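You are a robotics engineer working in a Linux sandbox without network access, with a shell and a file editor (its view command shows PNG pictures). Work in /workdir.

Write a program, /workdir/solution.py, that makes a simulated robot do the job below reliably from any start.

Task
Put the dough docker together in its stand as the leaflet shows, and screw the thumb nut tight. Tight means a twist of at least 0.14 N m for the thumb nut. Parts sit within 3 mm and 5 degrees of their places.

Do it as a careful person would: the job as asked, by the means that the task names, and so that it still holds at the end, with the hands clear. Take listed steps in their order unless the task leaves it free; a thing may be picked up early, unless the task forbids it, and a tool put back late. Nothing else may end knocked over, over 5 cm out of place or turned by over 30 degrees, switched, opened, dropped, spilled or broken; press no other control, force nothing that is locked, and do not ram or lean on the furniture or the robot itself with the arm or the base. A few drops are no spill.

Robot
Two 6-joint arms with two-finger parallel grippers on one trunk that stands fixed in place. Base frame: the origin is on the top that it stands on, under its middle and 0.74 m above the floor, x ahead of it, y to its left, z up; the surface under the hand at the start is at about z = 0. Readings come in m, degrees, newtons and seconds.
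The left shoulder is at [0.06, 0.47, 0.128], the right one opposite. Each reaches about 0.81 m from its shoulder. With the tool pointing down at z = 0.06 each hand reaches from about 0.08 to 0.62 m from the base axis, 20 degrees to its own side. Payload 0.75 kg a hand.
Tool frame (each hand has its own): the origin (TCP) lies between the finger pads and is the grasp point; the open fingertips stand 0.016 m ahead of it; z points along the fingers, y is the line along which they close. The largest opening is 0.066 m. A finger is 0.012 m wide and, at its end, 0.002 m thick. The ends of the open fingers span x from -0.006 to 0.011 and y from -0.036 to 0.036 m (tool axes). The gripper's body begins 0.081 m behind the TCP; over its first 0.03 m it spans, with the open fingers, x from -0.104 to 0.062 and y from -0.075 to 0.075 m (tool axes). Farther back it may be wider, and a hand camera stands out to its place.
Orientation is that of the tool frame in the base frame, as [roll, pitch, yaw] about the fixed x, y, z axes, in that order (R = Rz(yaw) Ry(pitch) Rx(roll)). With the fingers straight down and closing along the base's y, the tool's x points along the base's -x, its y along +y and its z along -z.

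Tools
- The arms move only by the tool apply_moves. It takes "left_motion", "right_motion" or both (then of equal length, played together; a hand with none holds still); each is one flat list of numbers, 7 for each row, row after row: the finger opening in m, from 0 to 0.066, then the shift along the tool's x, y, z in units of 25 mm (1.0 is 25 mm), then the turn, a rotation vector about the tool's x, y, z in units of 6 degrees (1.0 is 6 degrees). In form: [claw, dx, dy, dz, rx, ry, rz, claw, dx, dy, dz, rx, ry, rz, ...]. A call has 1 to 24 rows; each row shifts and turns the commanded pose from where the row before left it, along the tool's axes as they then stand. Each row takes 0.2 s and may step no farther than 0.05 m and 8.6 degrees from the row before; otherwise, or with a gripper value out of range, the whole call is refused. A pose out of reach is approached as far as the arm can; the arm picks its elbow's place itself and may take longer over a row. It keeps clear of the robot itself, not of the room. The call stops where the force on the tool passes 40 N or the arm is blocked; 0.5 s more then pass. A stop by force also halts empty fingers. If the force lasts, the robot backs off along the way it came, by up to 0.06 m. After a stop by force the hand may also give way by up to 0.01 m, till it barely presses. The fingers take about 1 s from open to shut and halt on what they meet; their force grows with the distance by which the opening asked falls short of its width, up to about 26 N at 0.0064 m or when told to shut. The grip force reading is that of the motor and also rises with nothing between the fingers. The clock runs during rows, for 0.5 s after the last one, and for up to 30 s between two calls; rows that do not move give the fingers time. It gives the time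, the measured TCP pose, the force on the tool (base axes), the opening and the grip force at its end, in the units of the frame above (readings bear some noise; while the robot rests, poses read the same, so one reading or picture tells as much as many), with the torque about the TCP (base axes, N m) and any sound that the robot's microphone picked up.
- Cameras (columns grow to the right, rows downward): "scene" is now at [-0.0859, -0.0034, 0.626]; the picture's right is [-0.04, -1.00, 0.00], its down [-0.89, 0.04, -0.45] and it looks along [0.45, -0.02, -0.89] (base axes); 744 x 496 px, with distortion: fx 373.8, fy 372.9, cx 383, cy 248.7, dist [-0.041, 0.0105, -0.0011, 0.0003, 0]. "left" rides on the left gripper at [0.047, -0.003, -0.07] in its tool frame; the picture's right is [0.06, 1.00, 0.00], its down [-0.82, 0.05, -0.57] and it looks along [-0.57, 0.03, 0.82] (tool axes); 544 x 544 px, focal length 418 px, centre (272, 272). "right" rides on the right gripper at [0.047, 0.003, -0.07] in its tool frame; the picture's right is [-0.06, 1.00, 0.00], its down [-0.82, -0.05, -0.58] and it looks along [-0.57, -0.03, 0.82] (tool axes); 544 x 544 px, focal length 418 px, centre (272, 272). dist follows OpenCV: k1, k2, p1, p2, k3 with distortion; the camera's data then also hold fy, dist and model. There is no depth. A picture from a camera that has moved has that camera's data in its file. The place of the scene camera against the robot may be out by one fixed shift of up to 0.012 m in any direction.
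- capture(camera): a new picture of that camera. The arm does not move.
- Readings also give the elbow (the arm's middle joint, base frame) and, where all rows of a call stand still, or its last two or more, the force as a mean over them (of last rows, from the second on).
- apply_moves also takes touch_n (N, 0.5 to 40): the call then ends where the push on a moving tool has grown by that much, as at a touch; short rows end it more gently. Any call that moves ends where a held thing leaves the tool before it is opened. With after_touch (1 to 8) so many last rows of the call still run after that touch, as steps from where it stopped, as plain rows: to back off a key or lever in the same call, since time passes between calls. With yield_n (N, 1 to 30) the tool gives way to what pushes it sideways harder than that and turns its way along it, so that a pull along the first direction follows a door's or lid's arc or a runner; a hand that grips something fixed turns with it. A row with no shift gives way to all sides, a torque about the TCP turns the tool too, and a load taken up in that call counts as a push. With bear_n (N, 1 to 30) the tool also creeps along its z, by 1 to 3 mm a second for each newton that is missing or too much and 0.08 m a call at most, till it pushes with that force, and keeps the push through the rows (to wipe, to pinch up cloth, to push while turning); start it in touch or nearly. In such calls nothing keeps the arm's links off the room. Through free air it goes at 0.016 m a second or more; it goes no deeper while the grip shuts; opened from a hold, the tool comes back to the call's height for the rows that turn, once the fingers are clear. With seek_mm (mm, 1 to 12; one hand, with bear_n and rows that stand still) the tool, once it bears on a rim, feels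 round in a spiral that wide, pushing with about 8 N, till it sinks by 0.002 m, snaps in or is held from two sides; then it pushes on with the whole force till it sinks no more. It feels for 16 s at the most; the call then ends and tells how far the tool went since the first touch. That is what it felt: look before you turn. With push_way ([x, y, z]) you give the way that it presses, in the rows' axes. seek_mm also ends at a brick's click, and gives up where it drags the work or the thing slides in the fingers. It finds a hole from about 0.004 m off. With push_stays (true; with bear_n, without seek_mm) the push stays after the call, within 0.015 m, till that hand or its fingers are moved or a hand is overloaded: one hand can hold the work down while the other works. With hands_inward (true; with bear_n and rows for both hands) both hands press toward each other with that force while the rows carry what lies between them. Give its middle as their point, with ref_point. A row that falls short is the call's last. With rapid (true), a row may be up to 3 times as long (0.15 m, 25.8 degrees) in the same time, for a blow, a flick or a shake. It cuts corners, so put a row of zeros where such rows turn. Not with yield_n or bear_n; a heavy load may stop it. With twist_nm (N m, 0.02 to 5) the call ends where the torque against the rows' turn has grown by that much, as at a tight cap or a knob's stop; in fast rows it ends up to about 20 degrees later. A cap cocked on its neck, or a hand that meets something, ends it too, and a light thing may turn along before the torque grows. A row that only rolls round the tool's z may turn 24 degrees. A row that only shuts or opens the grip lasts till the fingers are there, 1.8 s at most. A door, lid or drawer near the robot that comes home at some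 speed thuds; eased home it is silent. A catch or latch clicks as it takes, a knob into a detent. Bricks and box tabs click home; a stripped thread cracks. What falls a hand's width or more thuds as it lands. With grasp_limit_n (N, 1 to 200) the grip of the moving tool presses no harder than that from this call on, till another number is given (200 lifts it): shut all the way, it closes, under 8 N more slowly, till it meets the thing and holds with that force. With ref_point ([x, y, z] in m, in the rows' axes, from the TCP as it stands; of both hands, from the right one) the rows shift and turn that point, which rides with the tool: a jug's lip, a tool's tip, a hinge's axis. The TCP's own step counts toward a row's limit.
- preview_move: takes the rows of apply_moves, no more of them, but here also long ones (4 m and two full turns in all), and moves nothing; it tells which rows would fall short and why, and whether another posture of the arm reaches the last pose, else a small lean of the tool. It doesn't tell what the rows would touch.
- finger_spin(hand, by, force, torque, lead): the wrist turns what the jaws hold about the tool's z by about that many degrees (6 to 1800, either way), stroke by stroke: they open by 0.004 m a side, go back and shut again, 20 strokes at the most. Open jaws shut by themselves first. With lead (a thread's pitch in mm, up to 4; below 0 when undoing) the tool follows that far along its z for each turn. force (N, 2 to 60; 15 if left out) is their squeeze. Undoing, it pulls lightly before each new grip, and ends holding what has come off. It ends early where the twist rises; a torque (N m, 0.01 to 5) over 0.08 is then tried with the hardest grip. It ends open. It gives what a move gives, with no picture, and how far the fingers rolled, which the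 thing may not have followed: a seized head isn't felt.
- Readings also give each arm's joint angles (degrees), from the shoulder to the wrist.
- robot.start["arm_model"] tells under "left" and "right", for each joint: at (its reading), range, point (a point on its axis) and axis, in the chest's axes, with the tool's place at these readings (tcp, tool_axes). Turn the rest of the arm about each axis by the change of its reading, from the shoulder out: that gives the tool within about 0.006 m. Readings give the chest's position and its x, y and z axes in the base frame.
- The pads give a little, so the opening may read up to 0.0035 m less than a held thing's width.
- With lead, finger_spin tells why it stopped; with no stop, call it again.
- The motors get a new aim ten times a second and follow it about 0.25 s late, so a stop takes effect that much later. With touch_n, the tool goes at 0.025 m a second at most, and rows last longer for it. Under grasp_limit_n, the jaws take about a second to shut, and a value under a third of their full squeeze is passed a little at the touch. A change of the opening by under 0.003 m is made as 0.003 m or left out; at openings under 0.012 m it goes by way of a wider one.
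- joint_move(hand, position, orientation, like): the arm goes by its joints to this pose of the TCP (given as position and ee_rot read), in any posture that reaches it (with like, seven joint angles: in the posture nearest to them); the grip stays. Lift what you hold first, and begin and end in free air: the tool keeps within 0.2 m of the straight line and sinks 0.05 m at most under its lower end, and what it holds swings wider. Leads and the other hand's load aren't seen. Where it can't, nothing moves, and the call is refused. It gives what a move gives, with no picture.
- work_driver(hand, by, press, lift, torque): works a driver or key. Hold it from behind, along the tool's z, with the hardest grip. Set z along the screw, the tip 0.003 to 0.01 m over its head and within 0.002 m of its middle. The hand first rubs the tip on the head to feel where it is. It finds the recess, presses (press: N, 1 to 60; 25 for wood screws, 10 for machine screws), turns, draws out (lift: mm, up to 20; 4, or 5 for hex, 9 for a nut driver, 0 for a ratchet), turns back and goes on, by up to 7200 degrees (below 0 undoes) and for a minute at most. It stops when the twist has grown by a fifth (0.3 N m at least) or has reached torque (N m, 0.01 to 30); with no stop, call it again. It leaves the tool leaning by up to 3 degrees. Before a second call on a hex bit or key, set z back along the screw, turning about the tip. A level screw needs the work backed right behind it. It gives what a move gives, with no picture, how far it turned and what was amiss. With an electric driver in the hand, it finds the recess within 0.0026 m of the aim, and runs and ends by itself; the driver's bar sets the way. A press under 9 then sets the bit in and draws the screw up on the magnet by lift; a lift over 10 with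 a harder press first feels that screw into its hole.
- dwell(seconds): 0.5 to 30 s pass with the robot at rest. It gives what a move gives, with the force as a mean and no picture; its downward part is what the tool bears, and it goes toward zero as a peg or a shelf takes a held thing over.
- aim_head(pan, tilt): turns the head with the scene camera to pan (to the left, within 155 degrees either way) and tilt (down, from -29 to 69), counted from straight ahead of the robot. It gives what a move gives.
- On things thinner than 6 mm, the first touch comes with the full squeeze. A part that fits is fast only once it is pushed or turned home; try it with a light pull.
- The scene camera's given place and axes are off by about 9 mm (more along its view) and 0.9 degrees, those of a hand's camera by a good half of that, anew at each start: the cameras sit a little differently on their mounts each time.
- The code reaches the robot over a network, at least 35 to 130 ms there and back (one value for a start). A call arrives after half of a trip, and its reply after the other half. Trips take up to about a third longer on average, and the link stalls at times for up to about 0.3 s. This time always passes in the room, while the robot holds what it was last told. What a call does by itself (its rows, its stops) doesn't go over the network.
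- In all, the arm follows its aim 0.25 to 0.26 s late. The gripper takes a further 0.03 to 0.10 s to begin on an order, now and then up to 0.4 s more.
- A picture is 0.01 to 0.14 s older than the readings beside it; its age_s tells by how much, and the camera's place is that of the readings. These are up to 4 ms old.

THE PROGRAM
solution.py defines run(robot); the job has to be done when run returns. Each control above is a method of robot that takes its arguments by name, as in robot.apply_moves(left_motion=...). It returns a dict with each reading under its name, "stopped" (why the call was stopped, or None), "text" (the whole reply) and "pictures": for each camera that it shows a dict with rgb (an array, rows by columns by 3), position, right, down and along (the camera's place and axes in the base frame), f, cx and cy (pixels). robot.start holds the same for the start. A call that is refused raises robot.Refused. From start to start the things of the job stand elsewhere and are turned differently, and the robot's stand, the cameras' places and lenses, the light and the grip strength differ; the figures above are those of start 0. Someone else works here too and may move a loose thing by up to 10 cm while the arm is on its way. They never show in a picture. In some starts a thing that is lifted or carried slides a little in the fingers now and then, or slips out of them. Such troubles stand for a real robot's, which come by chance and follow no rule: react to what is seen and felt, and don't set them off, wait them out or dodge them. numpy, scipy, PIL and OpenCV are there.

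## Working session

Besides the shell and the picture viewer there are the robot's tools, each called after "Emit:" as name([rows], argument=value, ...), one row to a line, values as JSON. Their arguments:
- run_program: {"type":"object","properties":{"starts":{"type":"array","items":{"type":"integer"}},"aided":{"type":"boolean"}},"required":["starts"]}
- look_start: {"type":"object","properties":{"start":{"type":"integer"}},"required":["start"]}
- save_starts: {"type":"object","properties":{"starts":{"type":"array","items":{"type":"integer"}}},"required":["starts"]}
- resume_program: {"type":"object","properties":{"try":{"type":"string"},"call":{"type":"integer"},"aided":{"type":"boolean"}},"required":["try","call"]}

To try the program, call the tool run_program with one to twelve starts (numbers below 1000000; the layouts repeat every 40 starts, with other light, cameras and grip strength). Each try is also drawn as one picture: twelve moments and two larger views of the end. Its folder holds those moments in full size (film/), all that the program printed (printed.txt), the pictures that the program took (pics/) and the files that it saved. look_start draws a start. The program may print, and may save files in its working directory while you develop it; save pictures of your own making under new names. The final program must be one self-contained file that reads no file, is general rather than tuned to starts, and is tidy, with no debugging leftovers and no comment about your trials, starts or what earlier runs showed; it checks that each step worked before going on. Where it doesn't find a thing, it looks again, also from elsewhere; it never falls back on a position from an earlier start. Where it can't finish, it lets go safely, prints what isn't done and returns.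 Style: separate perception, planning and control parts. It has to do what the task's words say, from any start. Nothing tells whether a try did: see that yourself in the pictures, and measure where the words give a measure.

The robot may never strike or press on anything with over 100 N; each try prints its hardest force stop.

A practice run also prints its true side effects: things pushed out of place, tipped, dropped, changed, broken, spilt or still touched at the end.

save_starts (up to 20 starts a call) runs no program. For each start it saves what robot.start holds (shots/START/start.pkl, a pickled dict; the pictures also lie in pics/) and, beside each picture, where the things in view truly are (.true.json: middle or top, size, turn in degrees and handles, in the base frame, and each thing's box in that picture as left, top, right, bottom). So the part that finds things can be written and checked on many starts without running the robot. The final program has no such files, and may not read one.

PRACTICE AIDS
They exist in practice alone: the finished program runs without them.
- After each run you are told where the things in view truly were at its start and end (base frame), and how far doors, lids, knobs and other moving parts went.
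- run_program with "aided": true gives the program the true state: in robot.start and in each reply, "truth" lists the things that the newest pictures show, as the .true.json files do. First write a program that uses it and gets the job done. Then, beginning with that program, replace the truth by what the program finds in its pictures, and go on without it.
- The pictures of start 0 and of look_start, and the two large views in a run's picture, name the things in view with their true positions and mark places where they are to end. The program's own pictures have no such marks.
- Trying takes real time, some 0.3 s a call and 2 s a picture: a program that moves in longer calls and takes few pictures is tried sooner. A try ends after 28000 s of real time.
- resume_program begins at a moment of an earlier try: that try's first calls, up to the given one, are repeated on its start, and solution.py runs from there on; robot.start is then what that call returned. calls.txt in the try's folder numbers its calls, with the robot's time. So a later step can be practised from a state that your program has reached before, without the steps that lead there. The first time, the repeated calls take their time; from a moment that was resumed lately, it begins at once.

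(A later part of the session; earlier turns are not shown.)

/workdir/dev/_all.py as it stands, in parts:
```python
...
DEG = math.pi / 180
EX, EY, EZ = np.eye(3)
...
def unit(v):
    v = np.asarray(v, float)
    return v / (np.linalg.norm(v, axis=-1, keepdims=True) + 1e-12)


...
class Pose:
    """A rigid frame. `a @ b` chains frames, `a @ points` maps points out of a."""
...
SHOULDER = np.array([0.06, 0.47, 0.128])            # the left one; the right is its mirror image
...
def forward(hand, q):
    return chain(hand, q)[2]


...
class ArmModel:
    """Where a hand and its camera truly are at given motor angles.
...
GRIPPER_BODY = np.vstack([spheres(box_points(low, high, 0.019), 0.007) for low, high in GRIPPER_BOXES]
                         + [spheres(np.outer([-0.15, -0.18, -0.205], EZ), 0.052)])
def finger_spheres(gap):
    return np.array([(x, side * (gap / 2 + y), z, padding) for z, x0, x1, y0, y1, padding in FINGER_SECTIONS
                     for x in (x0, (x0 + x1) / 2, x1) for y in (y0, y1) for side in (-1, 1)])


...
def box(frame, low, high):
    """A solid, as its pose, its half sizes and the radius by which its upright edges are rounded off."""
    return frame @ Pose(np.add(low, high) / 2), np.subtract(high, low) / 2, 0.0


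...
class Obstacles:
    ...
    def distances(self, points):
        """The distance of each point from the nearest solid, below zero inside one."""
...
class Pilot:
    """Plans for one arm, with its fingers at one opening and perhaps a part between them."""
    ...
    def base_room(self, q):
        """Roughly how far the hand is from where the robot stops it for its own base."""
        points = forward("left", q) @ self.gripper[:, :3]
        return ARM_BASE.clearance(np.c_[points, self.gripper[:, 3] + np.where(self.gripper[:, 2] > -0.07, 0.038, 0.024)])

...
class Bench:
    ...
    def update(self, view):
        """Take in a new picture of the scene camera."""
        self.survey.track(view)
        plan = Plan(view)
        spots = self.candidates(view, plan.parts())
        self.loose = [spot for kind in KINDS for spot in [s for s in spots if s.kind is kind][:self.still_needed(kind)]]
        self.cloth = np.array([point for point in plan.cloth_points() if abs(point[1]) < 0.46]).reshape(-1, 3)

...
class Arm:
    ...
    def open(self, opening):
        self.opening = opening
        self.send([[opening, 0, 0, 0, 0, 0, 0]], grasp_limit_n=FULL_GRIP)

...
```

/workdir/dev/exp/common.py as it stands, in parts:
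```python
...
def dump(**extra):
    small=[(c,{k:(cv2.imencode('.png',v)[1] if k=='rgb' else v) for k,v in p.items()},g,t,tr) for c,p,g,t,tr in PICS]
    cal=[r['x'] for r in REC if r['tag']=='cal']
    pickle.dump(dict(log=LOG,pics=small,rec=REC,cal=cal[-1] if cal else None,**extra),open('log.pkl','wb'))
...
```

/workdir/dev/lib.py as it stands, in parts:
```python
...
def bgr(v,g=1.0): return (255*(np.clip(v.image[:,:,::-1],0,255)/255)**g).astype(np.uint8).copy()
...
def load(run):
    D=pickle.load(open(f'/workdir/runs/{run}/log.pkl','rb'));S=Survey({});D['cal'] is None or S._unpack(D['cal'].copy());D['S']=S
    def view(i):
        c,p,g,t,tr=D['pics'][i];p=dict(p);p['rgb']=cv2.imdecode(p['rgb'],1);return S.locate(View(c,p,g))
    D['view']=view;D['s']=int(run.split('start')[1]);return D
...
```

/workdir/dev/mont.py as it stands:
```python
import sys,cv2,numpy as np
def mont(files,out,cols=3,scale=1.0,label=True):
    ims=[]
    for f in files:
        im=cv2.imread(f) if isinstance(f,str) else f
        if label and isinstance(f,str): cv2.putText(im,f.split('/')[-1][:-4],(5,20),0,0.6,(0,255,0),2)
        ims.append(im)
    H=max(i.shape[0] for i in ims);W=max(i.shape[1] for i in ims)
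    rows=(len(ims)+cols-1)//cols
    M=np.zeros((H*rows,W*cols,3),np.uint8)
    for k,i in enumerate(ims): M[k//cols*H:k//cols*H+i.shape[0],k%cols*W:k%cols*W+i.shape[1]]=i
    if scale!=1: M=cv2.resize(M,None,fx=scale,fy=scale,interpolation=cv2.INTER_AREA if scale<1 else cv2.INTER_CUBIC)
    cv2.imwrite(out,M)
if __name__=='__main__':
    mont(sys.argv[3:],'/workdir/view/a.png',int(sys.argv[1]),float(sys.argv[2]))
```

```bash
cd /workdir/dev; cat > t43.py <<'EOF'
from lib import *
data=[]
for run in ('024_start215','024_start234'):
    out,am=pickle.load(open(f'/workdir/runs/{run}/prev.pkl','rb'))
    data+=[(q,r,g) for q,r,g,t in out if q is not None]
print(len(data))
rows=[]
for q,r,g in data:
    T=forward('left',q);pil=Pilot(ArmModel('left'),[box(Pose(),(-1,-1,-1),(1,1,0))],g)
    z=T.axis;steep=math.asin(-z[2])/DEG
    # roll of tool about its axis: angle of x from up
    up=unit(EZ-z*z[2]);side=np.cross(z,up)
    roll=math.atan2(T.R[:,0]@side,T.R[:,0]@up)/DEG
    d=T.p-SHOULDER
    rows.append((roll,steep,g,r*1000,np.hypot(*d[:2])*1000,T.p[2]*1000,pil.base_room(q)*1000,*(q/DEG)))
rows=np.array(rows);rows=rows[np.argsort(rows[:,0])]
np.set_printoptions(precision=1,threshold=100000)
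for r in rows[::4]: print(' '.join('%7.1f'%v if i!=2 else '%6.3f'%v for i,v in enumerate(r)))
pickle.dump(data,open('prevdata.pkl','wb'))
EOF
python3 t43.py
```

```text
395
 -179.9    51.4  0.066   224.5   160.0    30.8    -8.0    70.3    -2.2   146.3    27.8    68.3  -154.1
 -178.1    41.2  0.030   180.5   217.3    24.1     5.7    75.1    -0.8   156.2    63.3    56.4  -152.4
 -177.5    39.4  0.066   224.5   183.4    27.7     3.4    74.8     5.2   147.5    42.1    69.1  -159.1
 -176.2    43.0  0.066   217.5   184.9    23.0     2.5    70.7     3.1   148.8    42.5    65.4  -158.0
 -175.3    35.4  0.030   202.5   204.5    27.5     8.5    70.7     5.5   152.2    55.6    65.5  -162.1
 -173.8    45.4  0.066   201.5   195.9    21.6     4.7    68.3    -0.1   151.8    48.3    60.2  -156.0
 -172.0    41.8  0.030   178.5   215.8    30.3     5.9    72.9    -3.3   156.4    61.8    56.9  -155.6
 -168.8    43.1  0.066   171.5   220.6    19.7     5.0    74.6    -2.1   158.0    67.2    52.4  -160.1
 -165.6    49.7  0.030   209.5   178.3    26.1     8.4    74.2    -2.6   149.7    37.9    63.0  -163.2
 -155.1    53.6  0.030   180.5   204.9    29.0    10.8    73.0   -10.2   154.6    48.5    51.9  -157.5
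 -133.8    25.0  0.066   148.5   228.0    15.9    -1.7    74.2    15.8   162.5    86.1    65.1   135.7
 -122.0    34.7  0.030   205.5   152.3    17.4    -5.5    69.2     9.1   151.7    40.0    69.3   136.9
 -118.4    46.1  0.030   189.5   155.7    24.1    -2.1    70.0    -3.0   154.0    38.5    64.3   144.2
 -110.9    26.6  0.030   220.5   254.6    15.8    15.5    71.1    17.5   148.4    72.1    67.0   126.0
 -105.0    23.4  0.066   218.5   261.3    19.9     9.3    70.7    18.9   148.7    75.6    69.2   118.1
  -97.7    30.6  0.030   243.5   200.2    21.4     5.8    75.1    14.8   143.9    47.0    73.0   115.7
  -91.1    27.5  0.066   242.5   197.0    17.3     1.4    69.1    18.0   144.0    47.7    74.1   106.0
  -87.5    50.5  0.030   217.5   215.5    23.6     7.8    74.7    -1.2   148.1    45.9    57.3   125.7
  -80.6    46.7  0.030   226.5   188.0    20.6    10.0    68.4     2.8   146.8    39.1    64.4   108.3
  -71.0    46.0  0.030   216.5   233.4    22.7     7.9    68.5     1.3   148.8    55.1    56.2   107.0
  -59.0    34.5  0.066   221.5   204.3    21.6     0.3    69.4     9.8   148.4    51.8    67.6    79.7
  -45.8    51.6  0.066   215.5   168.5    17.6    -6.0    74.8    -0.7   148.7    33.1    62.7    73.5
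  -41.7    50.6  0.066   222.5   163.5    26.7    -6.6    72.2    -1.2   147.0    30.0    66.9    68.1
  -36.6    41.7  0.066   184.5   214.8    19.9    -2.1    73.3     0.6   155.5    61.7    56.4    65.1
  -33.6    41.7  0.066   200.5   191.6    16.7    -0.4    70.6     3.5   152.4    50.1    61.5    58.3
  -33.0    32.9  0.030   212.5   195.5    13.2     8.4    74.5    12.4   150.2    52.7    66.8    49.4
  -32.4    27.2  0.030   158.5   230.8    15.1   -20.1    74.8    13.8   160.7    83.6    63.3    38.5
  -31.1    36.4  0.030   168.5   219.2    14.4    -9.4    71.5     5.0   159.0    72.5    56.9    50.2
  -29.3    23.4  0.030   215.5   200.4    22.1     6.9    73.9    18.1   149.3    55.8    73.3    40.6
  -26.9    33.4  0.030   159.5   225.9    12.4   -11.1    74.4     7.9   160.8    80.3    57.8    40.2
  -25.4    40.7  0.030   206.5   195.0    23.4    10.1    73.2     3.2   151.2    49.4    63.7    51.0
  -22.7    28.9  0.066   174.5   223.6    14.8     6.9    70.8    12.8   157.7    74.6    63.2    33.2
  -20.0    27.3  0.066   202.5   213.0    17.5     6.6    72.3    15.2   152.1    62.5    68.1    32.7
  -18.3    24.4  0.030   225.5   195.4    20.4     6.5    74.6    18.3   147.3    51.8    74.0    30.6
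  -17.7    38.0  0.066   201.5   201.8    20.0     2.1    69.3     5.4   152.4    54.6    63.0    40.7
  -16.6    36.6  0.030   230.5   151.8    23.7     1.6    70.9     8.7   146.5    33.4    73.3    33.3
  -16.0    41.7  0.030   231.5   152.2    15.9     5.0    68.8     7.4   146.2    30.9    69.9    33.8
  -14.4    37.8  0.066   162.5   223.9    16.6     8.5    75.4     2.4   160.1    75.6    54.7    36.0
  -11.0    29.8  0.030   182.5   223.4    16.5     4.8    68.1    11.8   156.2    71.4    63.4    24.2
   -7.6    35.8  0.066   235.5   167.0    19.0    -3.9    75.0    11.0   145.6    37.2    72.0    24.8
   -6.5    45.4  0.030   222.5   157.7    23.3     6.2    70.2     2.3   147.6    32.1    68.5    28.8
   -4.9    54.2  0.030   202.5   171.2    26.2     7.4    71.8    -6.0   150.5    34.2    61.4    38.9
   -3.9    30.8  0.066   216.5   194.0    20.8     1.6    69.1    12.3   149.4    51.4    69.7    20.4
   -3.3    30.6  0.066   193.5   216.3    16.1     5.3    70.8    11.9   154.0    65.3    64.5    18.2
   -1.5    52.5  0.066   193.5   190.7    22.6    -0.5    69.2    -5.7   152.6    43.4    56.5    39.6
   -0.7    26.0  0.066   167.5   231.7    12.8     4.6    74.1    16.2   158.8    81.3    64.7     6.1
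    1.7    27.7  0.066   234.5   175.6    19.7    -4.6    70.7    16.6   145.7    43.0    74.8    11.8
    4.2    40.7  0.030   224.5   172.1    13.9     3.6    72.6     7.7   147.7    39.1    67.0    16.0
    8.6    25.6  0.066   236.5   174.8    18.5    -7.1    72.6    18.6   145.1    43.1    75.8     3.6
    9.5    54.0  0.066   190.5   195.6    19.9     4.2    70.2    -6.4   153.2    44.7    53.7    31.4
   13.1    30.4  0.030   233.5   148.5    14.0    -8.6    68.0    15.9   145.9    34.7    74.2    -1.2
   14.4    51.5  0.066   218.5   163.5    27.6   -10.4    72.0    -2.5   147.6    30.3    66.2    13.2
   16.0    28.7  0.066   200.5   210.1    21.4     4.0    69.5    12.7   152.6    61.2    67.7    -1.4
   17.4    24.0  0.066   144.5   232.5    10.4    -1.3    75.4    19.2   162.9    90.7    66.0   -19.7
   19.4    45.0  0.066   191.5   204.1    23.0     5.5    73.9    -1.7   153.8    53.4    57.7    12.7
   21.3    26.8  0.030   162.5   230.9    21.5     4.6    74.5    12.1   160.1    81.2    64.2   -12.6
   26.0    41.5  0.030   203.5   186.4    24.8    -0.3    68.9     1.9   151.7    46.9    64.3    -0.2
   29.8    25.2  0.030   216.5   183.4    20.7    -0.5    69.7    17.0   149.2    49.9    73.3   -18.2
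   31.2    34.0  0.066   216.5   180.0    19.4    -9.4    68.3    10.3   149.5    46.0    69.2   -13.6
   36.9    47.9  0.030   196.5   160.6    23.3    -7.9    73.9    -2.9   152.5    37.3    63.7    -9.7
   43.6    44.9  0.030   174.5   198.9    24.4    -2.0    68.7    -4.5   157.1    56.1    56.4   -11.0
   46.7    40.8  0.066   176.5   200.0    16.1    -5.6    74.0     1.5   157.3    59.9    57.6   -22.2
   50.6    51.9  0.030   172.5   165.6    28.4   -11.1    68.2   -10.6   156.4    40.7    59.5   -14.1
   58.0    45.5  0.030   168.5   171.7    17.3   -11.2    73.5    -3.7   158.4    49.4    58.2   -30.5
   68.5    23.5  0.066   191.5   193.4    14.1    -5.9    69.7    19.2   153.9    59.6    69.9   -62.0
   81.4    25.1  0.066   205.5   187.0    20.2    -8.0    74.2    16.5   151.4    53.5    71.7   -70.7
   88.2    34.5  0.066   135.5   206.2    22.8    -0.8    71.9     0.6   165.4    77.0    57.5   -71.6
   94.5    46.2  0.066   191.5   174.8    22.1   -11.4    68.4    -2.2   153.7    43.8    61.5   -66.0
  101.7    37.8  0.030   196.5   182.6    21.7    -9.6    71.6     4.6   153.3    49.6    65.0   -80.5
  109.7    35.2  0.030   191.5   188.7    20.6    -7.9    72.2     6.5   154.4    54.0    64.8   -90.8
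  112.2    27.9  0.066   187.5   199.0    16.2    -3.4    74.0    14.1   155.1    61.5    66.9  -101.4
  135.5    49.5  0.066   227.5   158.1    22.6   -11.5    69.1     1.0   146.2    28.3    67.7  -112.2
  137.8    44.7  0.030   189.5   166.6    30.4    -5.9    72.6    -3.8   153.9    41.8    64.9  -109.9
  140.7    48.3  0.066   207.5   175.8    21.0    -7.7    73.2    -0.9   150.4    39.1    62.5  -112.0
  142.9    34.8  0.066   242.5   162.8    28.2    -8.7    71.0    10.2   144.1    34.5    75.6  -125.5
  145.4    30.1  0.066   226.5   181.1    26.2    -6.6    69.2    12.4   147.4    45.2    73.4  -128.9
  148.8    40.3  0.030   176.5   190.3    26.4     2.5    68.4    -1.3   157.0    55.1    61.1  -122.5
  150.7    39.1  0.030   144.5   195.9    29.4    -5.2    71.3    -5.8   163.2    65.7    57.4  -124.0
  151.7    26.7  0.066   192.5   212.0    17.8     5.9    73.5    15.0   154.1    64.9    67.6  -140.6
  153.8    41.7  0.066   232.5   163.6    29.8    -7.9    72.4     4.3   145.7    33.3    72.0  -132.3
  155.5    25.1  0.066   191.5   215.7    23.6     5.9    69.2    14.7   154.3    66.3    69.0  -144.3
  156.3    24.4  0.066   208.5   203.2    23.7    -0.5    69.9    16.4   150.8    57.9    72.0  -144.4
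  157.0    32.3  0.066   179.5   216.6    23.8     9.5    73.2     6.9   156.9    67.9    62.7  -139.2
  157.5    39.8  0.030   180.5   206.9    20.7     9.5    72.5     1.4   156.4    61.0    58.5  -132.1
  158.8    38.3  0.066   166.5   210.6    23.6     5.1    69.3     0.0   159.2    66.8    57.6  -134.3
  159.9    53.2  0.066   198.5   189.8    20.3    -3.2    72.8    -4.7   151.7    41.7    56.7  -122.6
  161.2    46.8  0.030   194.5   197.2    25.5     9.7    71.9    -3.1   152.9    49.0    58.9  -127.6
  162.3    41.1  0.030   225.5   172.2    24.5     7.4    74.9     5.0   147.3    38.0    69.1  -139.9
  163.1    44.6  0.030   221.5   147.8    26.9    -0.4    69.6     1.8   147.7    29.8    70.5  -142.4
  164.9    35.6  0.030   186.5   215.5    23.8     8.1    71.3     4.6   155.4    64.0    61.4  -142.7
  166.8    28.9  0.066   186.5   221.0    23.6     4.7    73.1    10.7   155.4    68.6    65.4  -152.1
  167.4    25.1  0.030   196.5   217.6    20.7     4.8    74.9    15.9   153.2    65.9    69.0  -156.4
  169.1    49.8  0.066   209.5   177.4    23.1    -3.0    73.1    -1.9   149.8    37.8    62.5  -138.7
  171.0    28.7  0.066   175.5   225.5    26.0     3.5    69.7     9.3   157.6    73.4    64.3  -156.7
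  172.9    25.4  0.030   223.5   192.8    20.9     6.2    73.2    17.3   147.8    51.2    73.5  -160.0
  174.9    36.8  0.030   233.5   168.3    18.7     8.8    72.1    10.1   145.9    37.5    71.2  -156.9
  176.2    26.7  0.030   179.5   226.2    24.3     4.2    71.6    12.1   156.8    73.2    66.0  -164.3
  176.8    31.6  0.030   172.5   226.6    21.1     4.0    73.2     7.8   158.2    74.7    61.1  -160.9
  178.6    34.5  0.066   242.5   163.6    25.0    -5.4    71.3    11.1   144.1    35.0    75.0  -161.6
```

```bash
cd /workdir; ls runs/023_start215 runs/023_start215/film | head -40; grep -n "=====\|inspect\|SETBACK" runs/023_start215/say.txt | tail -12;  grep -n "=====\|inspect\|SETBACK" runs/023_start234/say.txt | tail -6
```

```text
runs/023_start215:
calls.txt
film
film.png
log.pkl
pics
printed.txt
say.txt
solution.py

runs/023_start215/film:
00_0s.png
01_51s.png
02_106s.png
03_167s.png
04_240s.png
05_343s.png
06_500s.png
07_582s.png
08_665s.png
09_739s.png
10_835s.png
11_913s.png
434:835 #135 ===== 8 spacer ring [ -32.5 -309.5   14. ] s0.52 loose 4
435:843 #137 inspect right [ -31.  -308.7   11.3] off [ 1.5  0.8 -2.7] tilt 35 s0.87 2
468:855 #137 SETBACK neither hand can take the spacer ring
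469:855 #138 ===== 8 spacer ring [ -32.5 -309.5   14. ] s0.52 loose 4
470:862 #140 inspect right [ -30.4 -308.9   11.5] off [ 2.1  0.6 -2.5] tilt 35 s0.85 2
504:874 #140 SETBACK neither hand can take the spacer ring
505:874 #141 ===== 8 spacer ring [ -32.5 -309.5   14. ] s0.52 loose 4
506:883 #143 inspect right [ -31.  -308.7   11.2] off [ 1.5  0.8 -2.8] tilt 35 s0.87 2
538:894 #143 SETBACK neither hand can take the spacer ring
539:894 #144 ===== 8 spacer ring [ -32.5 -309.5   14. ] s0.52 loose 4
540:902 #146 inspect right [ -30.8 -308.4   11.5] off [ 1.7  1.1 -2.5] tilt 35 s0.87 2
574:913 #146 SETBACK neither hand can take the spacer ring
448:920 #144 ===== 10 end bush [ -29.5 -297.5   14. ] s0.35 loose 2
449:928 #146 inspect right [ -25.8 -294.3   12.1] off [ 3.7  3.2 -1.9] tilt 22 s0.82 2
469:940 #146 SETBACK neither hand can take the end bush
470:940 #147 ===== 10 end bush [ -29.5 -297.5   14. ] s0.35 loose 2
471:948 #149 inspect right [ -25.9 -294.2   12.2] off [ 3.6  3.3 -1.8] tilt 22 s0.84 2
493:961 #149 SETBACK neither hand can take the end bush
```

View /workdir/runs/023_start215/film/10_835s.png

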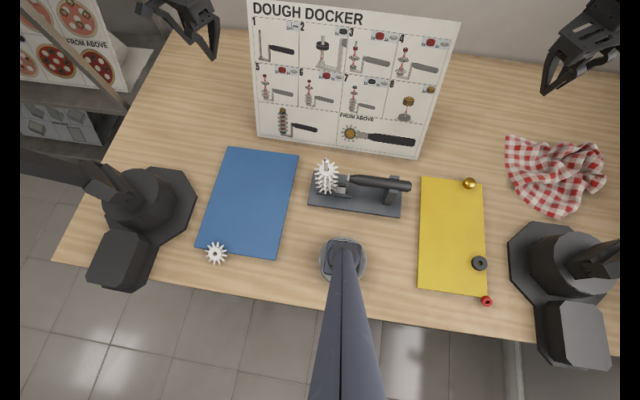

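```bash
cd /workdir/dev; cat > t44.py <<'EOF'
from lib import *
ims=[]
D=load('023_start215')
for i in (135,136,137): ims.append(cv2.resize(bgr(D['view'](i)),None,fx=1,fy=1)[:496,-544:])
D=load('023_start234')
for i in (144,145,146): ims.append(cv2.resize(bgr(D['view'](i)),None,fx=1,fy=1)[:496,-544:])
mont(ims,'/workdir/view/a.png',3,1)
EOF
python3 t44.py
```

```text
(no output)
```

View /workdir/view/a.png

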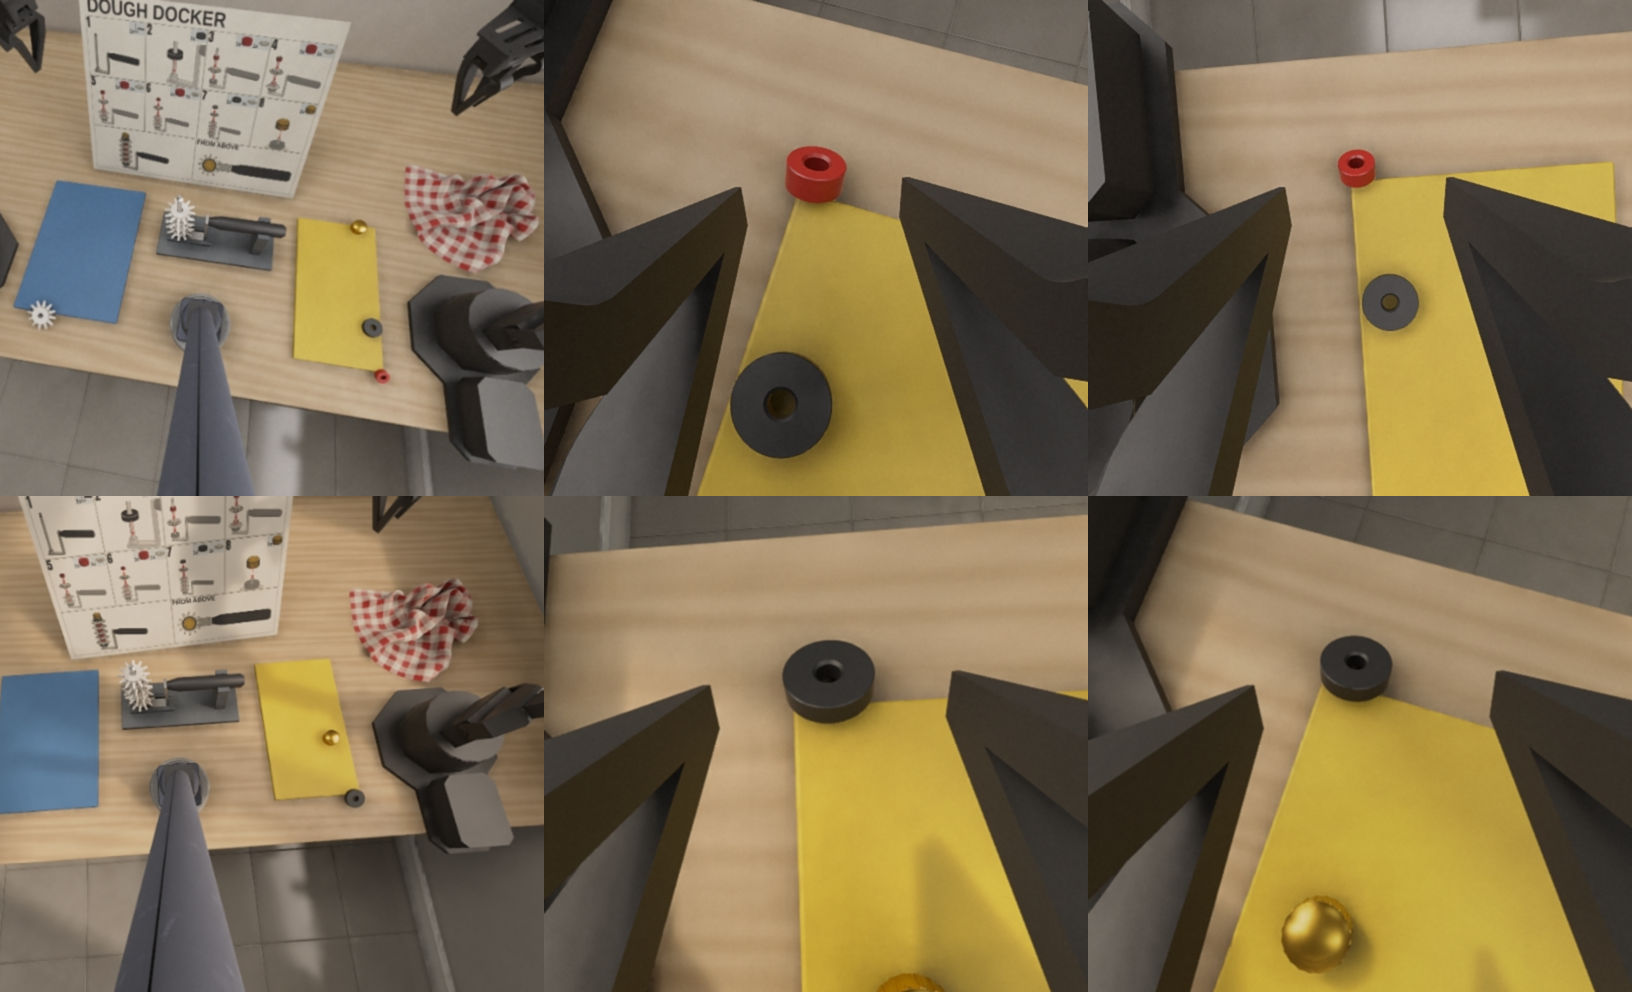

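```bash
cd /workdir/dev; cat > t45.py <<'EOF'
from lib import *
from scipy.optimize import least_squares
data=pickle.load(open('prevdata.pkl','rb'))
# base coords: x ahead, y toward the middle of the robot, origin at base
Ts=[]
for q,r,g in data:
    T=forward('right',q);Ts.append(Pose(T.p-SHOULDER*(1,-1,0),T.R))
Rs=np.array([T.R for T in Ts]);Ps=np.array([T.p for T in Ts])*1000;G=np.array([g for _,_,g in data])*1000
az,el=np.meshgrid(np.arange(30,171,2.5)*DEG,np.arange(-30,89,2.5)*DEG)
N=np.c_[(np.cos(el)*np.cos(az)).ravel(),(np.cos(el)*np.sin(az)).ravel(),np.sin(el).ravel()]
NT=np.einsum('kij,ni->knj',Rs,N).astype(np.float32)   # directions in tool frames
NP=(Ps@N.T).astype(np.float32)
P0=dict(A=102,h=10,R1=72,H1=75,W=50,L=197,H2=65,m=20,rail_y=75,rail_x=21,rail_z=-81,fo=29,fx0=-24,fx1=28,fz=-52,tip=17,tipo=2,gk=1,g0=0,camx=62,blk=-106,blkz=-104,blky=21)
names=list(P0)
def pieces(p):
    half=(p['gk']*G+p['g0'])/2
    out={}
    for s in (-1,1):
        v=np.array([[x,s*y,z] for x in (-1,9) for y in (0,p['tipo']) for z in (p['tip'],)]+[[x,s*y,z] for x in (p['fx0'],p['fx1']) for y in (5,p['fo']) for z in (p['fz'],-80)])
        out['f%d'%s]=(NT@v.T.astype(np.float32)).min(2)+NT[:,:,1]*(s*half)[:,None]
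    def bx(lo,hi): return np.minimum(NT*np.float32(lo),NT*np.float32(hi)).sum(2)
    out['rail']=bx([-p['rail_x'],-p['rail_y'],-104],[p['rail_x'],p['rail_y'],p['rail_z']])
    out['cam']=bx([40,-14,-92],[p['camx'],14,-68])
    out['blk']=bx([p['blk'],-p['blky'],-142],[-30,p['blky'],p['blkz']])
    return out
def support(p):
    a=(np.arange(8)+.5)*45*DEG;c=np.arange(32)*11.25*DEG
    V=[np.c_[np.cos(a),np.sin(a),0*a]*p['A']/math.cos(22.5*DEG)+(0,0,z) for z in (0,p['h'])]+[np.c_[np.cos(c)*p['R1'],np.sin(c)*p['R1'],0*c+p['H1']],[[-p['L'],p['W'],0],[-p['L'],p['W'],p['H2']]]]
    return (N@np.vstack(V).T).max(1)
def dist(p):
    h=support(p);D={k:(v+NP-h) for k,v in pieces(p).items()}
    d=np.array([v.max(1) for v in D.values()]);k=d.argmin(0)
    n=np.array([v.argmax(1) for v in D.values()])[k,np.arange(len(k))]
    return d.min(0)-p['m'],np.array(list(D))[k],N[n]
if __name__=='__main__':
    d,k,n=dist(P0);print(d.mean(),d.std())
    sig=np.array([3 if n=='A' else 0.3 if n=='gk' else 15 for n in names]);x0=np.array([P0[n] for n in names],float)
    f=lambda x: np.r_[dist(dict(zip(names,x0+x*sig)))[0],x]
    x=np.zeros(len(names))
    for it in range(12):
        r=f(x);J=np.array([(f(x+e*0.03)-r)/0.03 for e in np.eye(len(x))]).T;w=1/(1+(r/2)**2);w[-len(x):]=1
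        x=x-0.8*np.linalg.solve(J.T@(J*w[:,None]),J.T@(w*r));print(it,np.std(r[:-len(x)]).round(2),np.median(np.abs(r[:-len(x)])).round(2),flush=True)
    p=dict(zip(names,(x0+x*sig).round(2)));print(p);d,k,n=dist(p)
    for nm in set(k): print(nm,(k==nm).sum(),d[k==nm].mean().round(1),d[k==nm].std().round(1))
    pickle.dump(p,open('t45.pkl','wb'))
EOF
time python3 t45.py
```

```text
3.537891019603347 9.424209719518435
0 9.42 7.45
1 8.97 6.94
2 8.39 6.28
3 7.88 5.32
4 7.37 4.21
5 7.19 3.95
6 7.34 3.95
7 7.07 3.57
8 7.87 4.5
9 7.5 3.95
10 7.28 3.72
11 7.08 3.55
{'A': np.float64(108.33), 'h': np.float64(-1.43), 'R1': np.float64(88.24), 'H1': np.float64(73.54), 'W': np.float64(49.67), 'L': np.float64(195.44), 'H2': np.float64(69.25), 'm': np.float64(25.22), 'rail_y': np.float64(68.01), 'rail_x': np.float64(16.04), 'rail_z': np.float64(-77.85), 'fo': np.float64(32.87), 'fx0': np.float64(-24.71), 'fx1': np.float64(24.57), 'fz': np.float64(-63.53), 'tip': np.float64(-18.88), 'tipo': np.float64(13.94), 'gk': np.float64(1.1), 'g0': np.float64(-20.63), 'camx': np.float64(48.35), 'blk': np.float64(-88.21), 'blkz': np.float64(-92.56), 'blky': np.float64(9.08)}
rail 226 -1.7 6.2
f-1 38 -3.4 5.3
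f1 48 -0.9 5.0
cam 30 -1.5 4.8
blk 53 0.4 10.4
real	1m26.855s
user	1m18.771s
sys	0m5.072s
```

```bash
cd /workdir/dev; cat > t46.py <<'EOF'
from t45 import *
p=P0;d,k,n=dist(p)
rows=[]
for (q,r,g),T,dd,kk,nn in zip(data,Ts,d,k,n):
    z=T.axis;steep=math.asin(-z[2])/DEG;yaw=math.atan2(-z[1],-z[0])/DEG
    up=unit(EZ-z*z[2]);side=np.cross(z,up);roll=math.atan2(T.R[:,0]@side,T.R[:,0]@up)/DEG
    rows.append((roll,yaw,steep,g*1000,r*1000,*(T.p*1000),q[0]/DEG,dd,kk,math.atan2(nn[1],nn[0])/DEG,math.asin(nn[2])/DEG))
for lo,hi in ((-10,10),(168,190)):
    R=[r for r in rows if lo<(r[0]+90)%360-90<hi];R.sort(key=lambda r:r[1])
    print('  roll    yaw  steep    gap      r    tx     ty     tz     q1     d')
    for r in R: print(' '.join('%6.0f'%v if not isinstance(v,str) else '%5s'%v for v in r))
EOF
time python3 t46.py
```

```text
  roll    yaw  steep    gap      r    tx     ty     tz     q1     d
    10    -14     48     30    174    -78    200     20     73     12   blk     68     30
     5    -13     33     66    167   -112    198     15     73      3  rail     98     28
     2    -12     51     66    178    -72    198     16     73     12  rail     95     28
    -2    -10     48     30    182    -69    195     17     70      7  rail     90     25
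     1     -9     26     66    167   -132    191     13     74     -8  rail     98     28
     3     -8     46     66    182    -86    195     17     73     10  rail     95     28
     3     -6     35     66    186   -100    193     19     70      5  rail     95     28
    -9     -6     23     66    182   -120    189     21     70     -7  rail     98     28
    -3     -6     33     66    188    -99    192     24     69      3  rail     90     25
   -10     -4     54     66    190    -53    188     20     70     13  rail     90     25
     7     -4     34     66    183   -118    188     15     75      4  rail     98     28
     3     -3     49     66    191    -64    187     24     70     12  rail     90     25
     4     -3     46     66    191    -72    188     27     70     12  rail     90     25
    -9     -3     51     30    187    -78    187     17     75     10  rail     90     25
     6     -2     29     30    194   -107    188     11     69     -2  rail     95     28
     3     -1     31     66    193   -108    187     16     71      1  rail     95     28
     1     -1     52     66    193    -53    183     23     69     11  rail     85     28
     4      4     41     30    198    -94    180     20     73      7  rail     90     25
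     5      4     30     30    203   -104    179     21     70      2  rail     90     25
     9      5     29     66    202   -110    178     14     72     -0  rail     95     28
     7      6     52     30    200    -58    178     26     71     15  rail     85     28
     4     10     31     66    216    -92    171     21     69      3   f-1     90     25
    -1     12     31     66    218    -96    170     16     71      3   f-1     90     22
     2     13     44     66    210    -86    172     16     75      8   f-1     92     25
     1     13     40     66    219    -72    171     21     69      9   f-1     90     22
     5     14     54     30    202    -50    164     26     72     15  rail     75     30
     6     16     35     30    221    -90    165     21     72      9  rail     90     25
    -9     19     31     66    225    -99    161     12     74      2   f-1     95     18
    -1     20     29     30    232    -78    155     11     68     -1  rail     90     25
     7     21     49     30    215    -46    154     22     70     12   f-1     92     12
    -6     22     37     30    226    -81    157     23     73     12  rail     90     25
    -4     23     41     30    224    -73    156     14     73     10  rail     85     28
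    -2     23     28     66    234    -86    153     20     71     -4   f-1     95     15
    -9     25     26     66    236    -92    149     19     73     -5   f-1    100     18
     6     25     45     30    222    -51    149     23     70      7   f-1     98     15
     1     26     49     66    228    -35    156     25     69     -3   f-1     90     22
    -8     26     30     30    232    -79    143     19     71      3  rail     90     25
    -5     26     44     66    229    -67    157     24     74      1   f-1    102     18
     5     28     46     30    223    -55    149     21     73      8   f-1    100     15
    -1     28     37     66    240    -58    151     15     70     -8   f-1    100     12
   -10     28     53     30    207    -50    143     24     74     -0   f-1    100     18
     1     29     53     30    214    -44    147     18     73      3   f-1    100     15
    -3     29     32     30    232    -63    133     23     68     -5   f-1    102     15
     8     30     36     66    236    -80    147     19     75     -7   f-1    102     18
  roll    yaw  steep    gap      r    tx     ty     tz     q1     d
   169    -13     43     66    171    -97    198     20     75      6  rail     95     28
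  -171    -10     29     66    175   -112    196     26     70      6  rail     98     28
  -176    -10     49     66    178    -81    195     24     74     15  rail     95     28
  -171    -10     46     30    180    -74    193     26     70     14  rail     95     28
  -177    -10     32     30    172   -118    194     21     73      3  rail     98     28
   172     -9     42     30    178    -95    194     30     73     10  rail     95     28
   177     -7     40     66    179   -104    193     21     74      6  rail     95     28
  -176     -7     27     30    179   -121    191     24     72      2  rail     98     28
   176     -7     46     30    186    -73    190     27     69     10  rail     90     25
   178     -6     41     30    180   -103    191     24     75      8  rail     95     28
  -176     -5     26     30    183   -120    190     22     71      0  rail     98     28
  -172     -2     49     66    192    -67    186     25     71     13    f1     90     25
  -174     -2     27     30    195   -107    187     23     69      2  rail     95     28
  -177     -1     25     30    196   -110    185     28     69      1  rail     95     28
   168      0     48     30    198    -63    185     26     69     14  rail     90     25
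   170      1     46     66    200    -64    185     24     68     12  rail     90     25
   170      1     39     66    200    -83    185     26     69      9  rail     90     25
   174      1     37     66    200    -86    184     29     68      8  rail     90     25
   174      1     45     66    201    -66    185     22     68     11  rail     90     25
  -172      1     37     30    195   -103    183     25     73      9  rail     95     28
  -175      2     54     66    196    -59    183     25     73     15    f1     90     25
   179      4     40     66    197    -96    179     19     73      6  rail     90     25
   175      4     35     30    202    -96    181     27     71      8  rail     90     25
  -178      5     37     30    203    -92    178     27     71      8  rail     90     25
   170      5     39     30    201   -100    179     29     74     12  rail     90     25
   178      6     35     66    198   -110    175     22     75      3  rail     90     25
   176      8     40     30    209    -84    176     29     71     13  rail     90     25
  -179     10     41     66    214    -72    175     24     69     11    f1     90     25
   173     11     55     30    205    -53    175     25     73     21  rail     85     30
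   174     11     42     30    209    -90    173     23     75     14  rail     90     25
   176     11     35     66    210   -105    171     18     75      4    f1     90     22
   176     12     50     30    210    -57    171     27     71     19  rail     85     28
   178     13     34     30    216    -97    170     19     73      7  rail     90     25
   176     14     43     66    217    -70    171     23     71     11    f1     90     18
   173     15     46     66    217    -59    167     21     69      7    f1     92     20
  -173     17     25     30    223   -108    160     21     73      2  rail     90     25
  -180     18     44     66    219    -67    163     30     71      7    f1     95     20
   178     18     38     30    223    -84    165     21     73     13  rail     90     25
  -176     19     37     66    223    -88    163     30     74      8    f1     98     28
  -177     20     33     30    230    -77    159     28     69     11  rail     85     28
   177     21     39     66    224    -86    162     28     75      8    f1     98     20
   178     22     49     66    219    -60    162     21     74      3    f1     98     18
   180     23     44     30    224    -71    160     21     74     18  rail     85     28
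   175     24     44     66    223    -72    157     19     75      1    f1    100     18
  -178     24     30     30    236    -86    153     23     72      9  rail     90     25
   173     25     55     30    202    -38    143     28     70      2    f1     90     15
  -173     25     42     66    229    -64    154     23     72     -3    f1     98     15
  -175     26     54     30    203    -41    141     28     71     -0    f1     95     18
  -175     26     37     30    233    -72    152     19     72     11    f1     98     12
   180     26     51     66    224    -36    156     31     70     -1    f1     90     22
   177     29     40     66    238    -56    152     30     71     -4    f1    102     15
  -172     29     50     30    216    -42    144     21     71      1    f1     95     10
  -178     29     38     66    236    -70    150     27     73     -4    f1    102     18
  -179     29     35     66    242    -66    150     25     71     -6    f1    102     18
real	0m1.146s
user	0m1.203s
sys	0m0.132s
```

```bash
cd /workdir/dev; cat > t47.py <<'EOF'
import t45
from t45 import *
def support(p):
    V=np.array([[x,p['A'],z] for x in (-p['L'],102) for z in (0,p['H1'])])
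    return (N@V.T).max(1)
t45.support=support
P0.update(m=10,H1=79);names=[n for n in P0 if n not in('h','R1','W','H2','L')]
d,k,n=dist(P0);print(d.mean(),d.std())
sig=np.array([1 if n=='A' else 0.3 if n=='gk' else 15 for n in names]);x0=np.array([P0[n] for n in names],float)
f=lambda x: np.r_[dist({**P0,**dict(zip(names,x0+x*sig))})[0],x]
x=np.zeros(len(names))
for it in range(10):
    r=f(x);J=np.array([(f(x+e*0.03)-r)/0.03 for e in np.eye(len(x))]).T;w=1/(1+(r/2)**2);w[-len(x):]=1
    x=x-0.8*np.linalg.solve(J.T@(J*w[:,None]),J.T@(w*r));print(it,np.std(r[:-len(x)]).round(2),np.median(np.abs(r[:-len(x)])).round(2),flush=True)
p={**P0,**dict(zip(names,(x0+x*sig).round(2).tolist()))};print(p);d,k,n=dist(p)
for nm in set(k): print(nm,(k==nm).sum(),d[k==nm].mean().round(1),d[k==nm].std().round(1))
pickle.dump(p,open('t45.pkl','wb'))
EOF
time python3 t47.py
```

```text
-6.819840169817603 5.478570587713345
0 5.48 5.68
1 5.26 2.39
2 5.15 1.74
3 5.06 1.55
4 4.96 1.49
5 4.81 1.42
6 4.67 1.38
7 4.53 1.36
8 4.42 1.36
9 4.32 1.34
{'A': 101.67, 'h': 10, 'R1': 72, 'H1': 92.31, 'W': 50, 'L': 197, 'H2': 65, 'm': -3.48, 'rail_y': 84.71, 'rail_x': 14.54, 'rail_z': -75.64, 'fo': 30.91, 'fx0': -29.04, 'fx1': 29.67, 'fz': -39.94, 'tip': 9.32, 'tipo': 13.0, 'gk': 1.04, 'g0': 3.24, 'camx': 67.19, 'blk': -111.0, 'blkz': -105.2, 'blky': 20.74}
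rail 246 -1.0 3.4
blk 52 -2.7 6.8
f1 40 -1.2 4.1
f-1 29 0.4 3.3
cam 28 -2.2 4.7
real	0m56.070s
user	0m51.945s
sys	0m3.328s
```

```bash
cd /workdir/dev; cat > t48.py <<'EOF'
import t45
from t45 import *
def support(p):
    V=np.array([[x,p['A'],z] for x in (-p['L'],102) for z in (0,p['H1'])])
    return (N@V.T).max(1)
t45.support=support
p=pickle.load(open('t45.pkl','rb'));d,k,n=dist(p)
rows=[]
for (q,r,g),T,dd,kk,nn in zip(data,Ts,d,k,n):
    z=T.axis;steep=math.asin(-z[2])/DEG;yaw=math.atan2(-z[1],-z[0])/DEG
    up=unit(EZ-z*z[2]);side=np.cross(z,up);roll=math.atan2(T.R[:,0]@side,T.R[:,0]@up)/DEG
    rows.append((roll,yaw,steep,g*1000,r*1000,*(T.p*1000),q[0]/DEG,dd,kk,math.atan2(nn[1],nn[0])/DEG,math.asin(nn[2])/DEG,*(-T.R[1]*100)))
rows.sort(key=lambda r:r[0])
print('  roll    yaw  steep    gap      r    tx     ty     tz     q1     d')
for r in rows:
    if abs(r[9])>5: print(' '.join('%6.0f'%v if not isinstance(v,str) else '%5s'%v for v in r))
EOF
time python3 t48.py
```

```text
  roll    yaw  steep    gap      r    tx     ty     tz     q1     d
  -175     26     54     30    203    -41    141     28     71     -5  rail     90     85    -28     93     26
  -172     29     50     30    216    -42    144     21     71    -10  rail     90     22    -25     92     31
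  -166     -9     38     30    171   -107    190     21     74     -5  rail     90      0     34     93    -13
  -163    -15     44     30    152    -97    183     24     74     -8  rail     90     75     45     88    -18
  -163     -3     24     66    179   -132    182     21     74     -6  rail     90      0     32     95     -5
  -162     28     40     30    225    -53    137     24     69    -10  rail     90     75     -1     93     36
  -160     -5     24     30    178   -125    185     21     71     -5  rail     90      0     38     92     -8
  -159     29     31     30    238    -63    139     20     69     -6  rail     90      0      7     90     42
  -157     12     51     30    186    -75    154     29     75      5  rail     90     75     24     96     13
  -156    -14     43     66    142    -95    171     27     71    -13    f1     90      0     54     82    -18
  -156     -8     30     66    170   -117    186     19     71     -6  rail     90      0     46     88    -12
  -150    -13     29     30    155   -113    184     19     69     -8  rail     90     22     58     79    -20
  -148     -4     25     30    160   -138    166     27     75     -9  rail     90     60     55     83     -6
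  -144      6     37     66    178   -106    153     30     73    -14    f1     90      0     52     85      9
  -142    -10     37     66    151   -107    170     25     71     -7    f1     90      0     69     71    -13
  -141     -6     46     66    158    -80    162     23     69    -11    f1     90      5     68     73     -7
  -137     -1     43     66    165    -95    159     24     72     -9    f1     90      0     69     73     -1
   -96     -5     24     66    154   -137    163     17     73    -10   cam     90      0     99      8     -8
   -94     29     22     30    223    -92    124     20     72     -6   cam     90      0     86     24     44
   -91     29     31     66    220    -81    125     21     72     -6   cam     90      0     87     27     42
   -88    -14     35     66    135   -118    169     23     72    -15   cam     90      0     96    -17    -20
   -77     -8     53     30    154    -68    163     26     71    -10   cam     90     82     94    -33     -9
   -69     -0     46     30    167    -87    159     19     72     -7   cam     90      0     93    -37     -0
   -58      7     45     30    168    -91    145     17     73    -12   cam     90     68     89    -46      8
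   -51     29     53     66    190    -45    122     18     72     -9   f-1     90      0     92    -25     29
   -49    -11     26     30    155   -120    179     17     68     -7  rail     90      0     68    -71    -17
   -21    -11     27     30    162   -132    189     22     74    -10  rail     90      0     28    -95    -16
   -17     -7     24     30    174   -127    189     21     72     -6  rail     90      0     25    -96    -11
   -17    -14     24     66    144   -141    185     10     75    -20  rail     90      0     19    -95    -23
   -16     30     24     30    236    -79    130     13     70     -5  rail     90      0     43    -78     46
   -13     29     30     30    233    -64    134     14     68     -7  rail     90      0     44    -80     41
   -10     28     53     30    207    -50    143     24     74     -9  rail     90      0     52    -80     28
    -3     29     32     30    232    -63    133     23     68    -11  rail     90      0     30    -86     42
     1     -9     26     66    167   -132    191     13     74     -8  rail     90      0     -8    -99    -15
     1     29     53     30    214    -44    147     18     73     -9  rail     90      0     37    -88     29
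     5     28     46     30    223    -55    149     21     73     -6  rail     90     20     26    -91     32
     5     14     54     30    202    -50    164     26     72     -6  rail     90     85     12    -98     14
     6     25     45     30    222    -51    149     23     70     -7  rail     90     15     20    -93     30
     7     21     49     30    215    -46    154     22     70     -8  rail     90     15     17    -96     24
    12    -11     23     30    164   -132    192     16     73     -8  rail     90      0    -28    -94    -17
    13     14     54     30    207    -43    166     20     70     -5  rail     90      0     -2    -99     15
    14    -13     38     66    162   -113    193     17     75     -6  rail     90      0    -38    -91    -18
    16     28     42     30    231    -47    145     16     69     -6  rail     90      5      6    -93     36
    17     30     37     30    230    -64    138     24     71     -8  rail     90      2      4    -92     40
    27    -13     33     30    159   -119    192     12     74    -12   blk     90      0    -55    -81    -19
    28    -15     34     30    164    -99    194     19     68    -14   blk     90      0    -58    -79    -21
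    31    -12     36     30    168   -104    193     14     72    -13   blk     90      0    -61    -77    -17
    31     17     43     30    218    -70    165     21     71      6  rail     90     68    -33    -92     21
    32    -12     27     30    158   -133    189     15     75    -18   blk     90      0    -60    -78    -18
    33    -10     42     66    178    -95    196     24     73     -6   blk     90      0    -63    -77    -13
    33    -15     28     30    163   -130    202     17     75    -12   blk     90      0    -62    -75    -22
    33     -4     48     66    180    -77    181     23     72     -6   blk     90      0    -59    -81     -4
    34    -12     30     66    172   -124    202     22     75     -7   blk     90      0    -63    -76    -18
    35    -15     46     66    180    -84    208     18     74     -6   blk     90      0    -70    -69    -17
    35     12     50     30    202    -50    161     18     69      6  rail     90     68    -42    -90     14
    40     10     44     30    190    -71    152     26     69     -9   blk     90      0    -53    -84     13
    44     -7     46     30    191    -90    202     21     75     -5   blk     90      0    -75    -65     -8
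    49     14     48     30    198    -59    153     21     69    -12   blk     90      0    -62    -77     16
    53     11     52     66    199    -67    169     18     74     -9   blk     90      0    -69    -71     12
    66    -12     51     66    210    -68    230     23     75      5   blk     90     10    -96    -25    -13
    66     12     44     66    218    -77    180     28     73     -7   blk     90      0    -84    -53     15
    70     13     28     30    234    -84    178     18     68     -6   blk     90      0    -88    -43     20
    73     20     44     30    225    -65    165     28     72     -8   blk     90     35    -83    -50     24
    77      3     31     66    231   -103    211     25     73      6   blk     90      0    -97    -25      5
    81     12     47     30    226    -51    181     21     68     -8   blk     90     25    -94    -31     15
    84     21     38     30    240    -61    166     20     69     -8   blk     90     20    -91    -31     29
    85     17     48     66    218    -70    172     24     75     -7   blk     90     25    -94    -30     19
    88     -0     44     66    224    -88    218     18     75      8   blk     90      2   -100     -4     -0
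    88     24     29     66    246    -69    158     23     68     -8   blk     90      0    -91    -23     36
    90     -6     30     66    226    -96    232     23     70      9   blk     90      0    -99      5     -9
    91     -8     48     66    211    -64    219     29     71      6   blk     90     88    -99     13    -10
    94     26     37     66    236    -79    157     19     74     -7   blk     90     15    -91    -20     35
    96      8     52     30    184    -55    156     28     69     12   blk     90     88   -100     -1      8
   100     -7     23     30    218   -124    233     22     75      7   blk     90      0    -97     23    -11
   103     21     54     66    184    -62    136     21     75     13   f-1     90      7    -97     -8     21
   105    -10     23     66    218   -109    238     20     71      7   blk     90      0    -93     32    -16
   108     12     37     30    236    -92    192     21     74      6   blk     90     75    -97     17     17
   108     18     23     30    244    -84    170     23     68     -6   blk     90      0    -94     17     29
   111     -7     27     30    220   -106    232     16     71      9   blk     90     12    -91     41    -11
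   114     12     39     66    196    -81    151     25     69      8   blk     90     72    -95     28     16
   118     16     46     30    189    -68    140     24     70      8    f1     90      0    -94     28     19
   134    -13     25     66    148   -137    183     16     74     -8  rail     90      0    -64     74    -20
   173     25     55     30    202    -38    143     28     70    -13  rail     90     38    -45     86     24
real	0m0.999s
user	0m1.117s
sys	0m0.148s
```

```bash
cd /workdir/dev; cat > t49.py <<'EOF'
from lib import *
from scipy.optimize import least_squares
data=pickle.load(open('prevdata.pkl','rb'))
pts=[];lev=[]
for q,r,g in data:
    T=forward('left',q);B=np.vstack([finger_spheres(g),GRIPPER_BODY]);pts.append(T@B[:,:3]);lev.append(abs(T.R[2,1]))
pts=np.array(pts);lev=np.array(lev);nf=len(finger_spheres(0));isf=np.arange(len(B))<nf
def room(x):
    O=Obstacles([box(Pose(SHOULDER*(1,1,0)),(-.2,-.102,0),(.102,.102,x[0]))])
    d=O.distances(pts.reshape(-1,3)).reshape(len(pts),-1)-B[:,3]-np.where(isf,x[1],x[2])
    return d.min(1)*1000
for lim in (0.3,0.5,1.1):
    s=lev<lim;r=least_squares(lambda x: room(x)[s],[0.08,0.003,0.003],x_scale=0.001,diff_step=0.02,loss='soft_l1')
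    d=room(r.x);print(lim,s.sum(),r.x*1000,d[s].std().round(1),np.percentile(d[s],[1,5,25,50,75,95,99]).round(1))
for x in ([0.08,0,0],[0.08,0.002,0.002],[0.085,0.003,0.003]):
  d=room(x);print(x,np.percentile(d[lev<0.3],[1,5,25,50,75,95,99]).round(1),np.percentile(d,[1,5,25,50,75,95,99]).round(1))
EOF
time python3 t49.py
```

```text
0.3 203 [82.4219 -0.306  -1.7185] 3.5 [-10.2  -7.5  -2.    0.1   1.5   3.3   4.9]
0.5 313 [85.4389 -1.6155 -2.9767] 4.7 [-16.9 -10.8  -3.3   0.1   1.8   3.9   5.2]
1.1 395 [89.4002 -1.8098 -3.9521] 4.9 [-16.5 -10.8  -3.3   0.    2.2   4.4   7.1]
[0.08, 0, 0] [-11.9  -8.4  -2.8  -1.3   0.6   2.4   3.9] [-20.4 -13.5  -6.3  -2.4  -0.2   3.    6.5]
[0.08, 0.002, 0.002] [-13.9 -10.4  -4.8  -3.3  -1.4   0.4   1.9] [-22.4 -15.5  -8.3  -4.4  -2.2   1.    4.5]
[0.085, 0.003, 0.003] [-14.9 -12.4  -6.7  -4.9  -3.4  -1.4  -0.5] [-23.4 -16.9  -9.8  -5.9  -3.9  -1.4   1.3]
real	0m1.217s
user	0m1.944s
sys	0m0.239s
```

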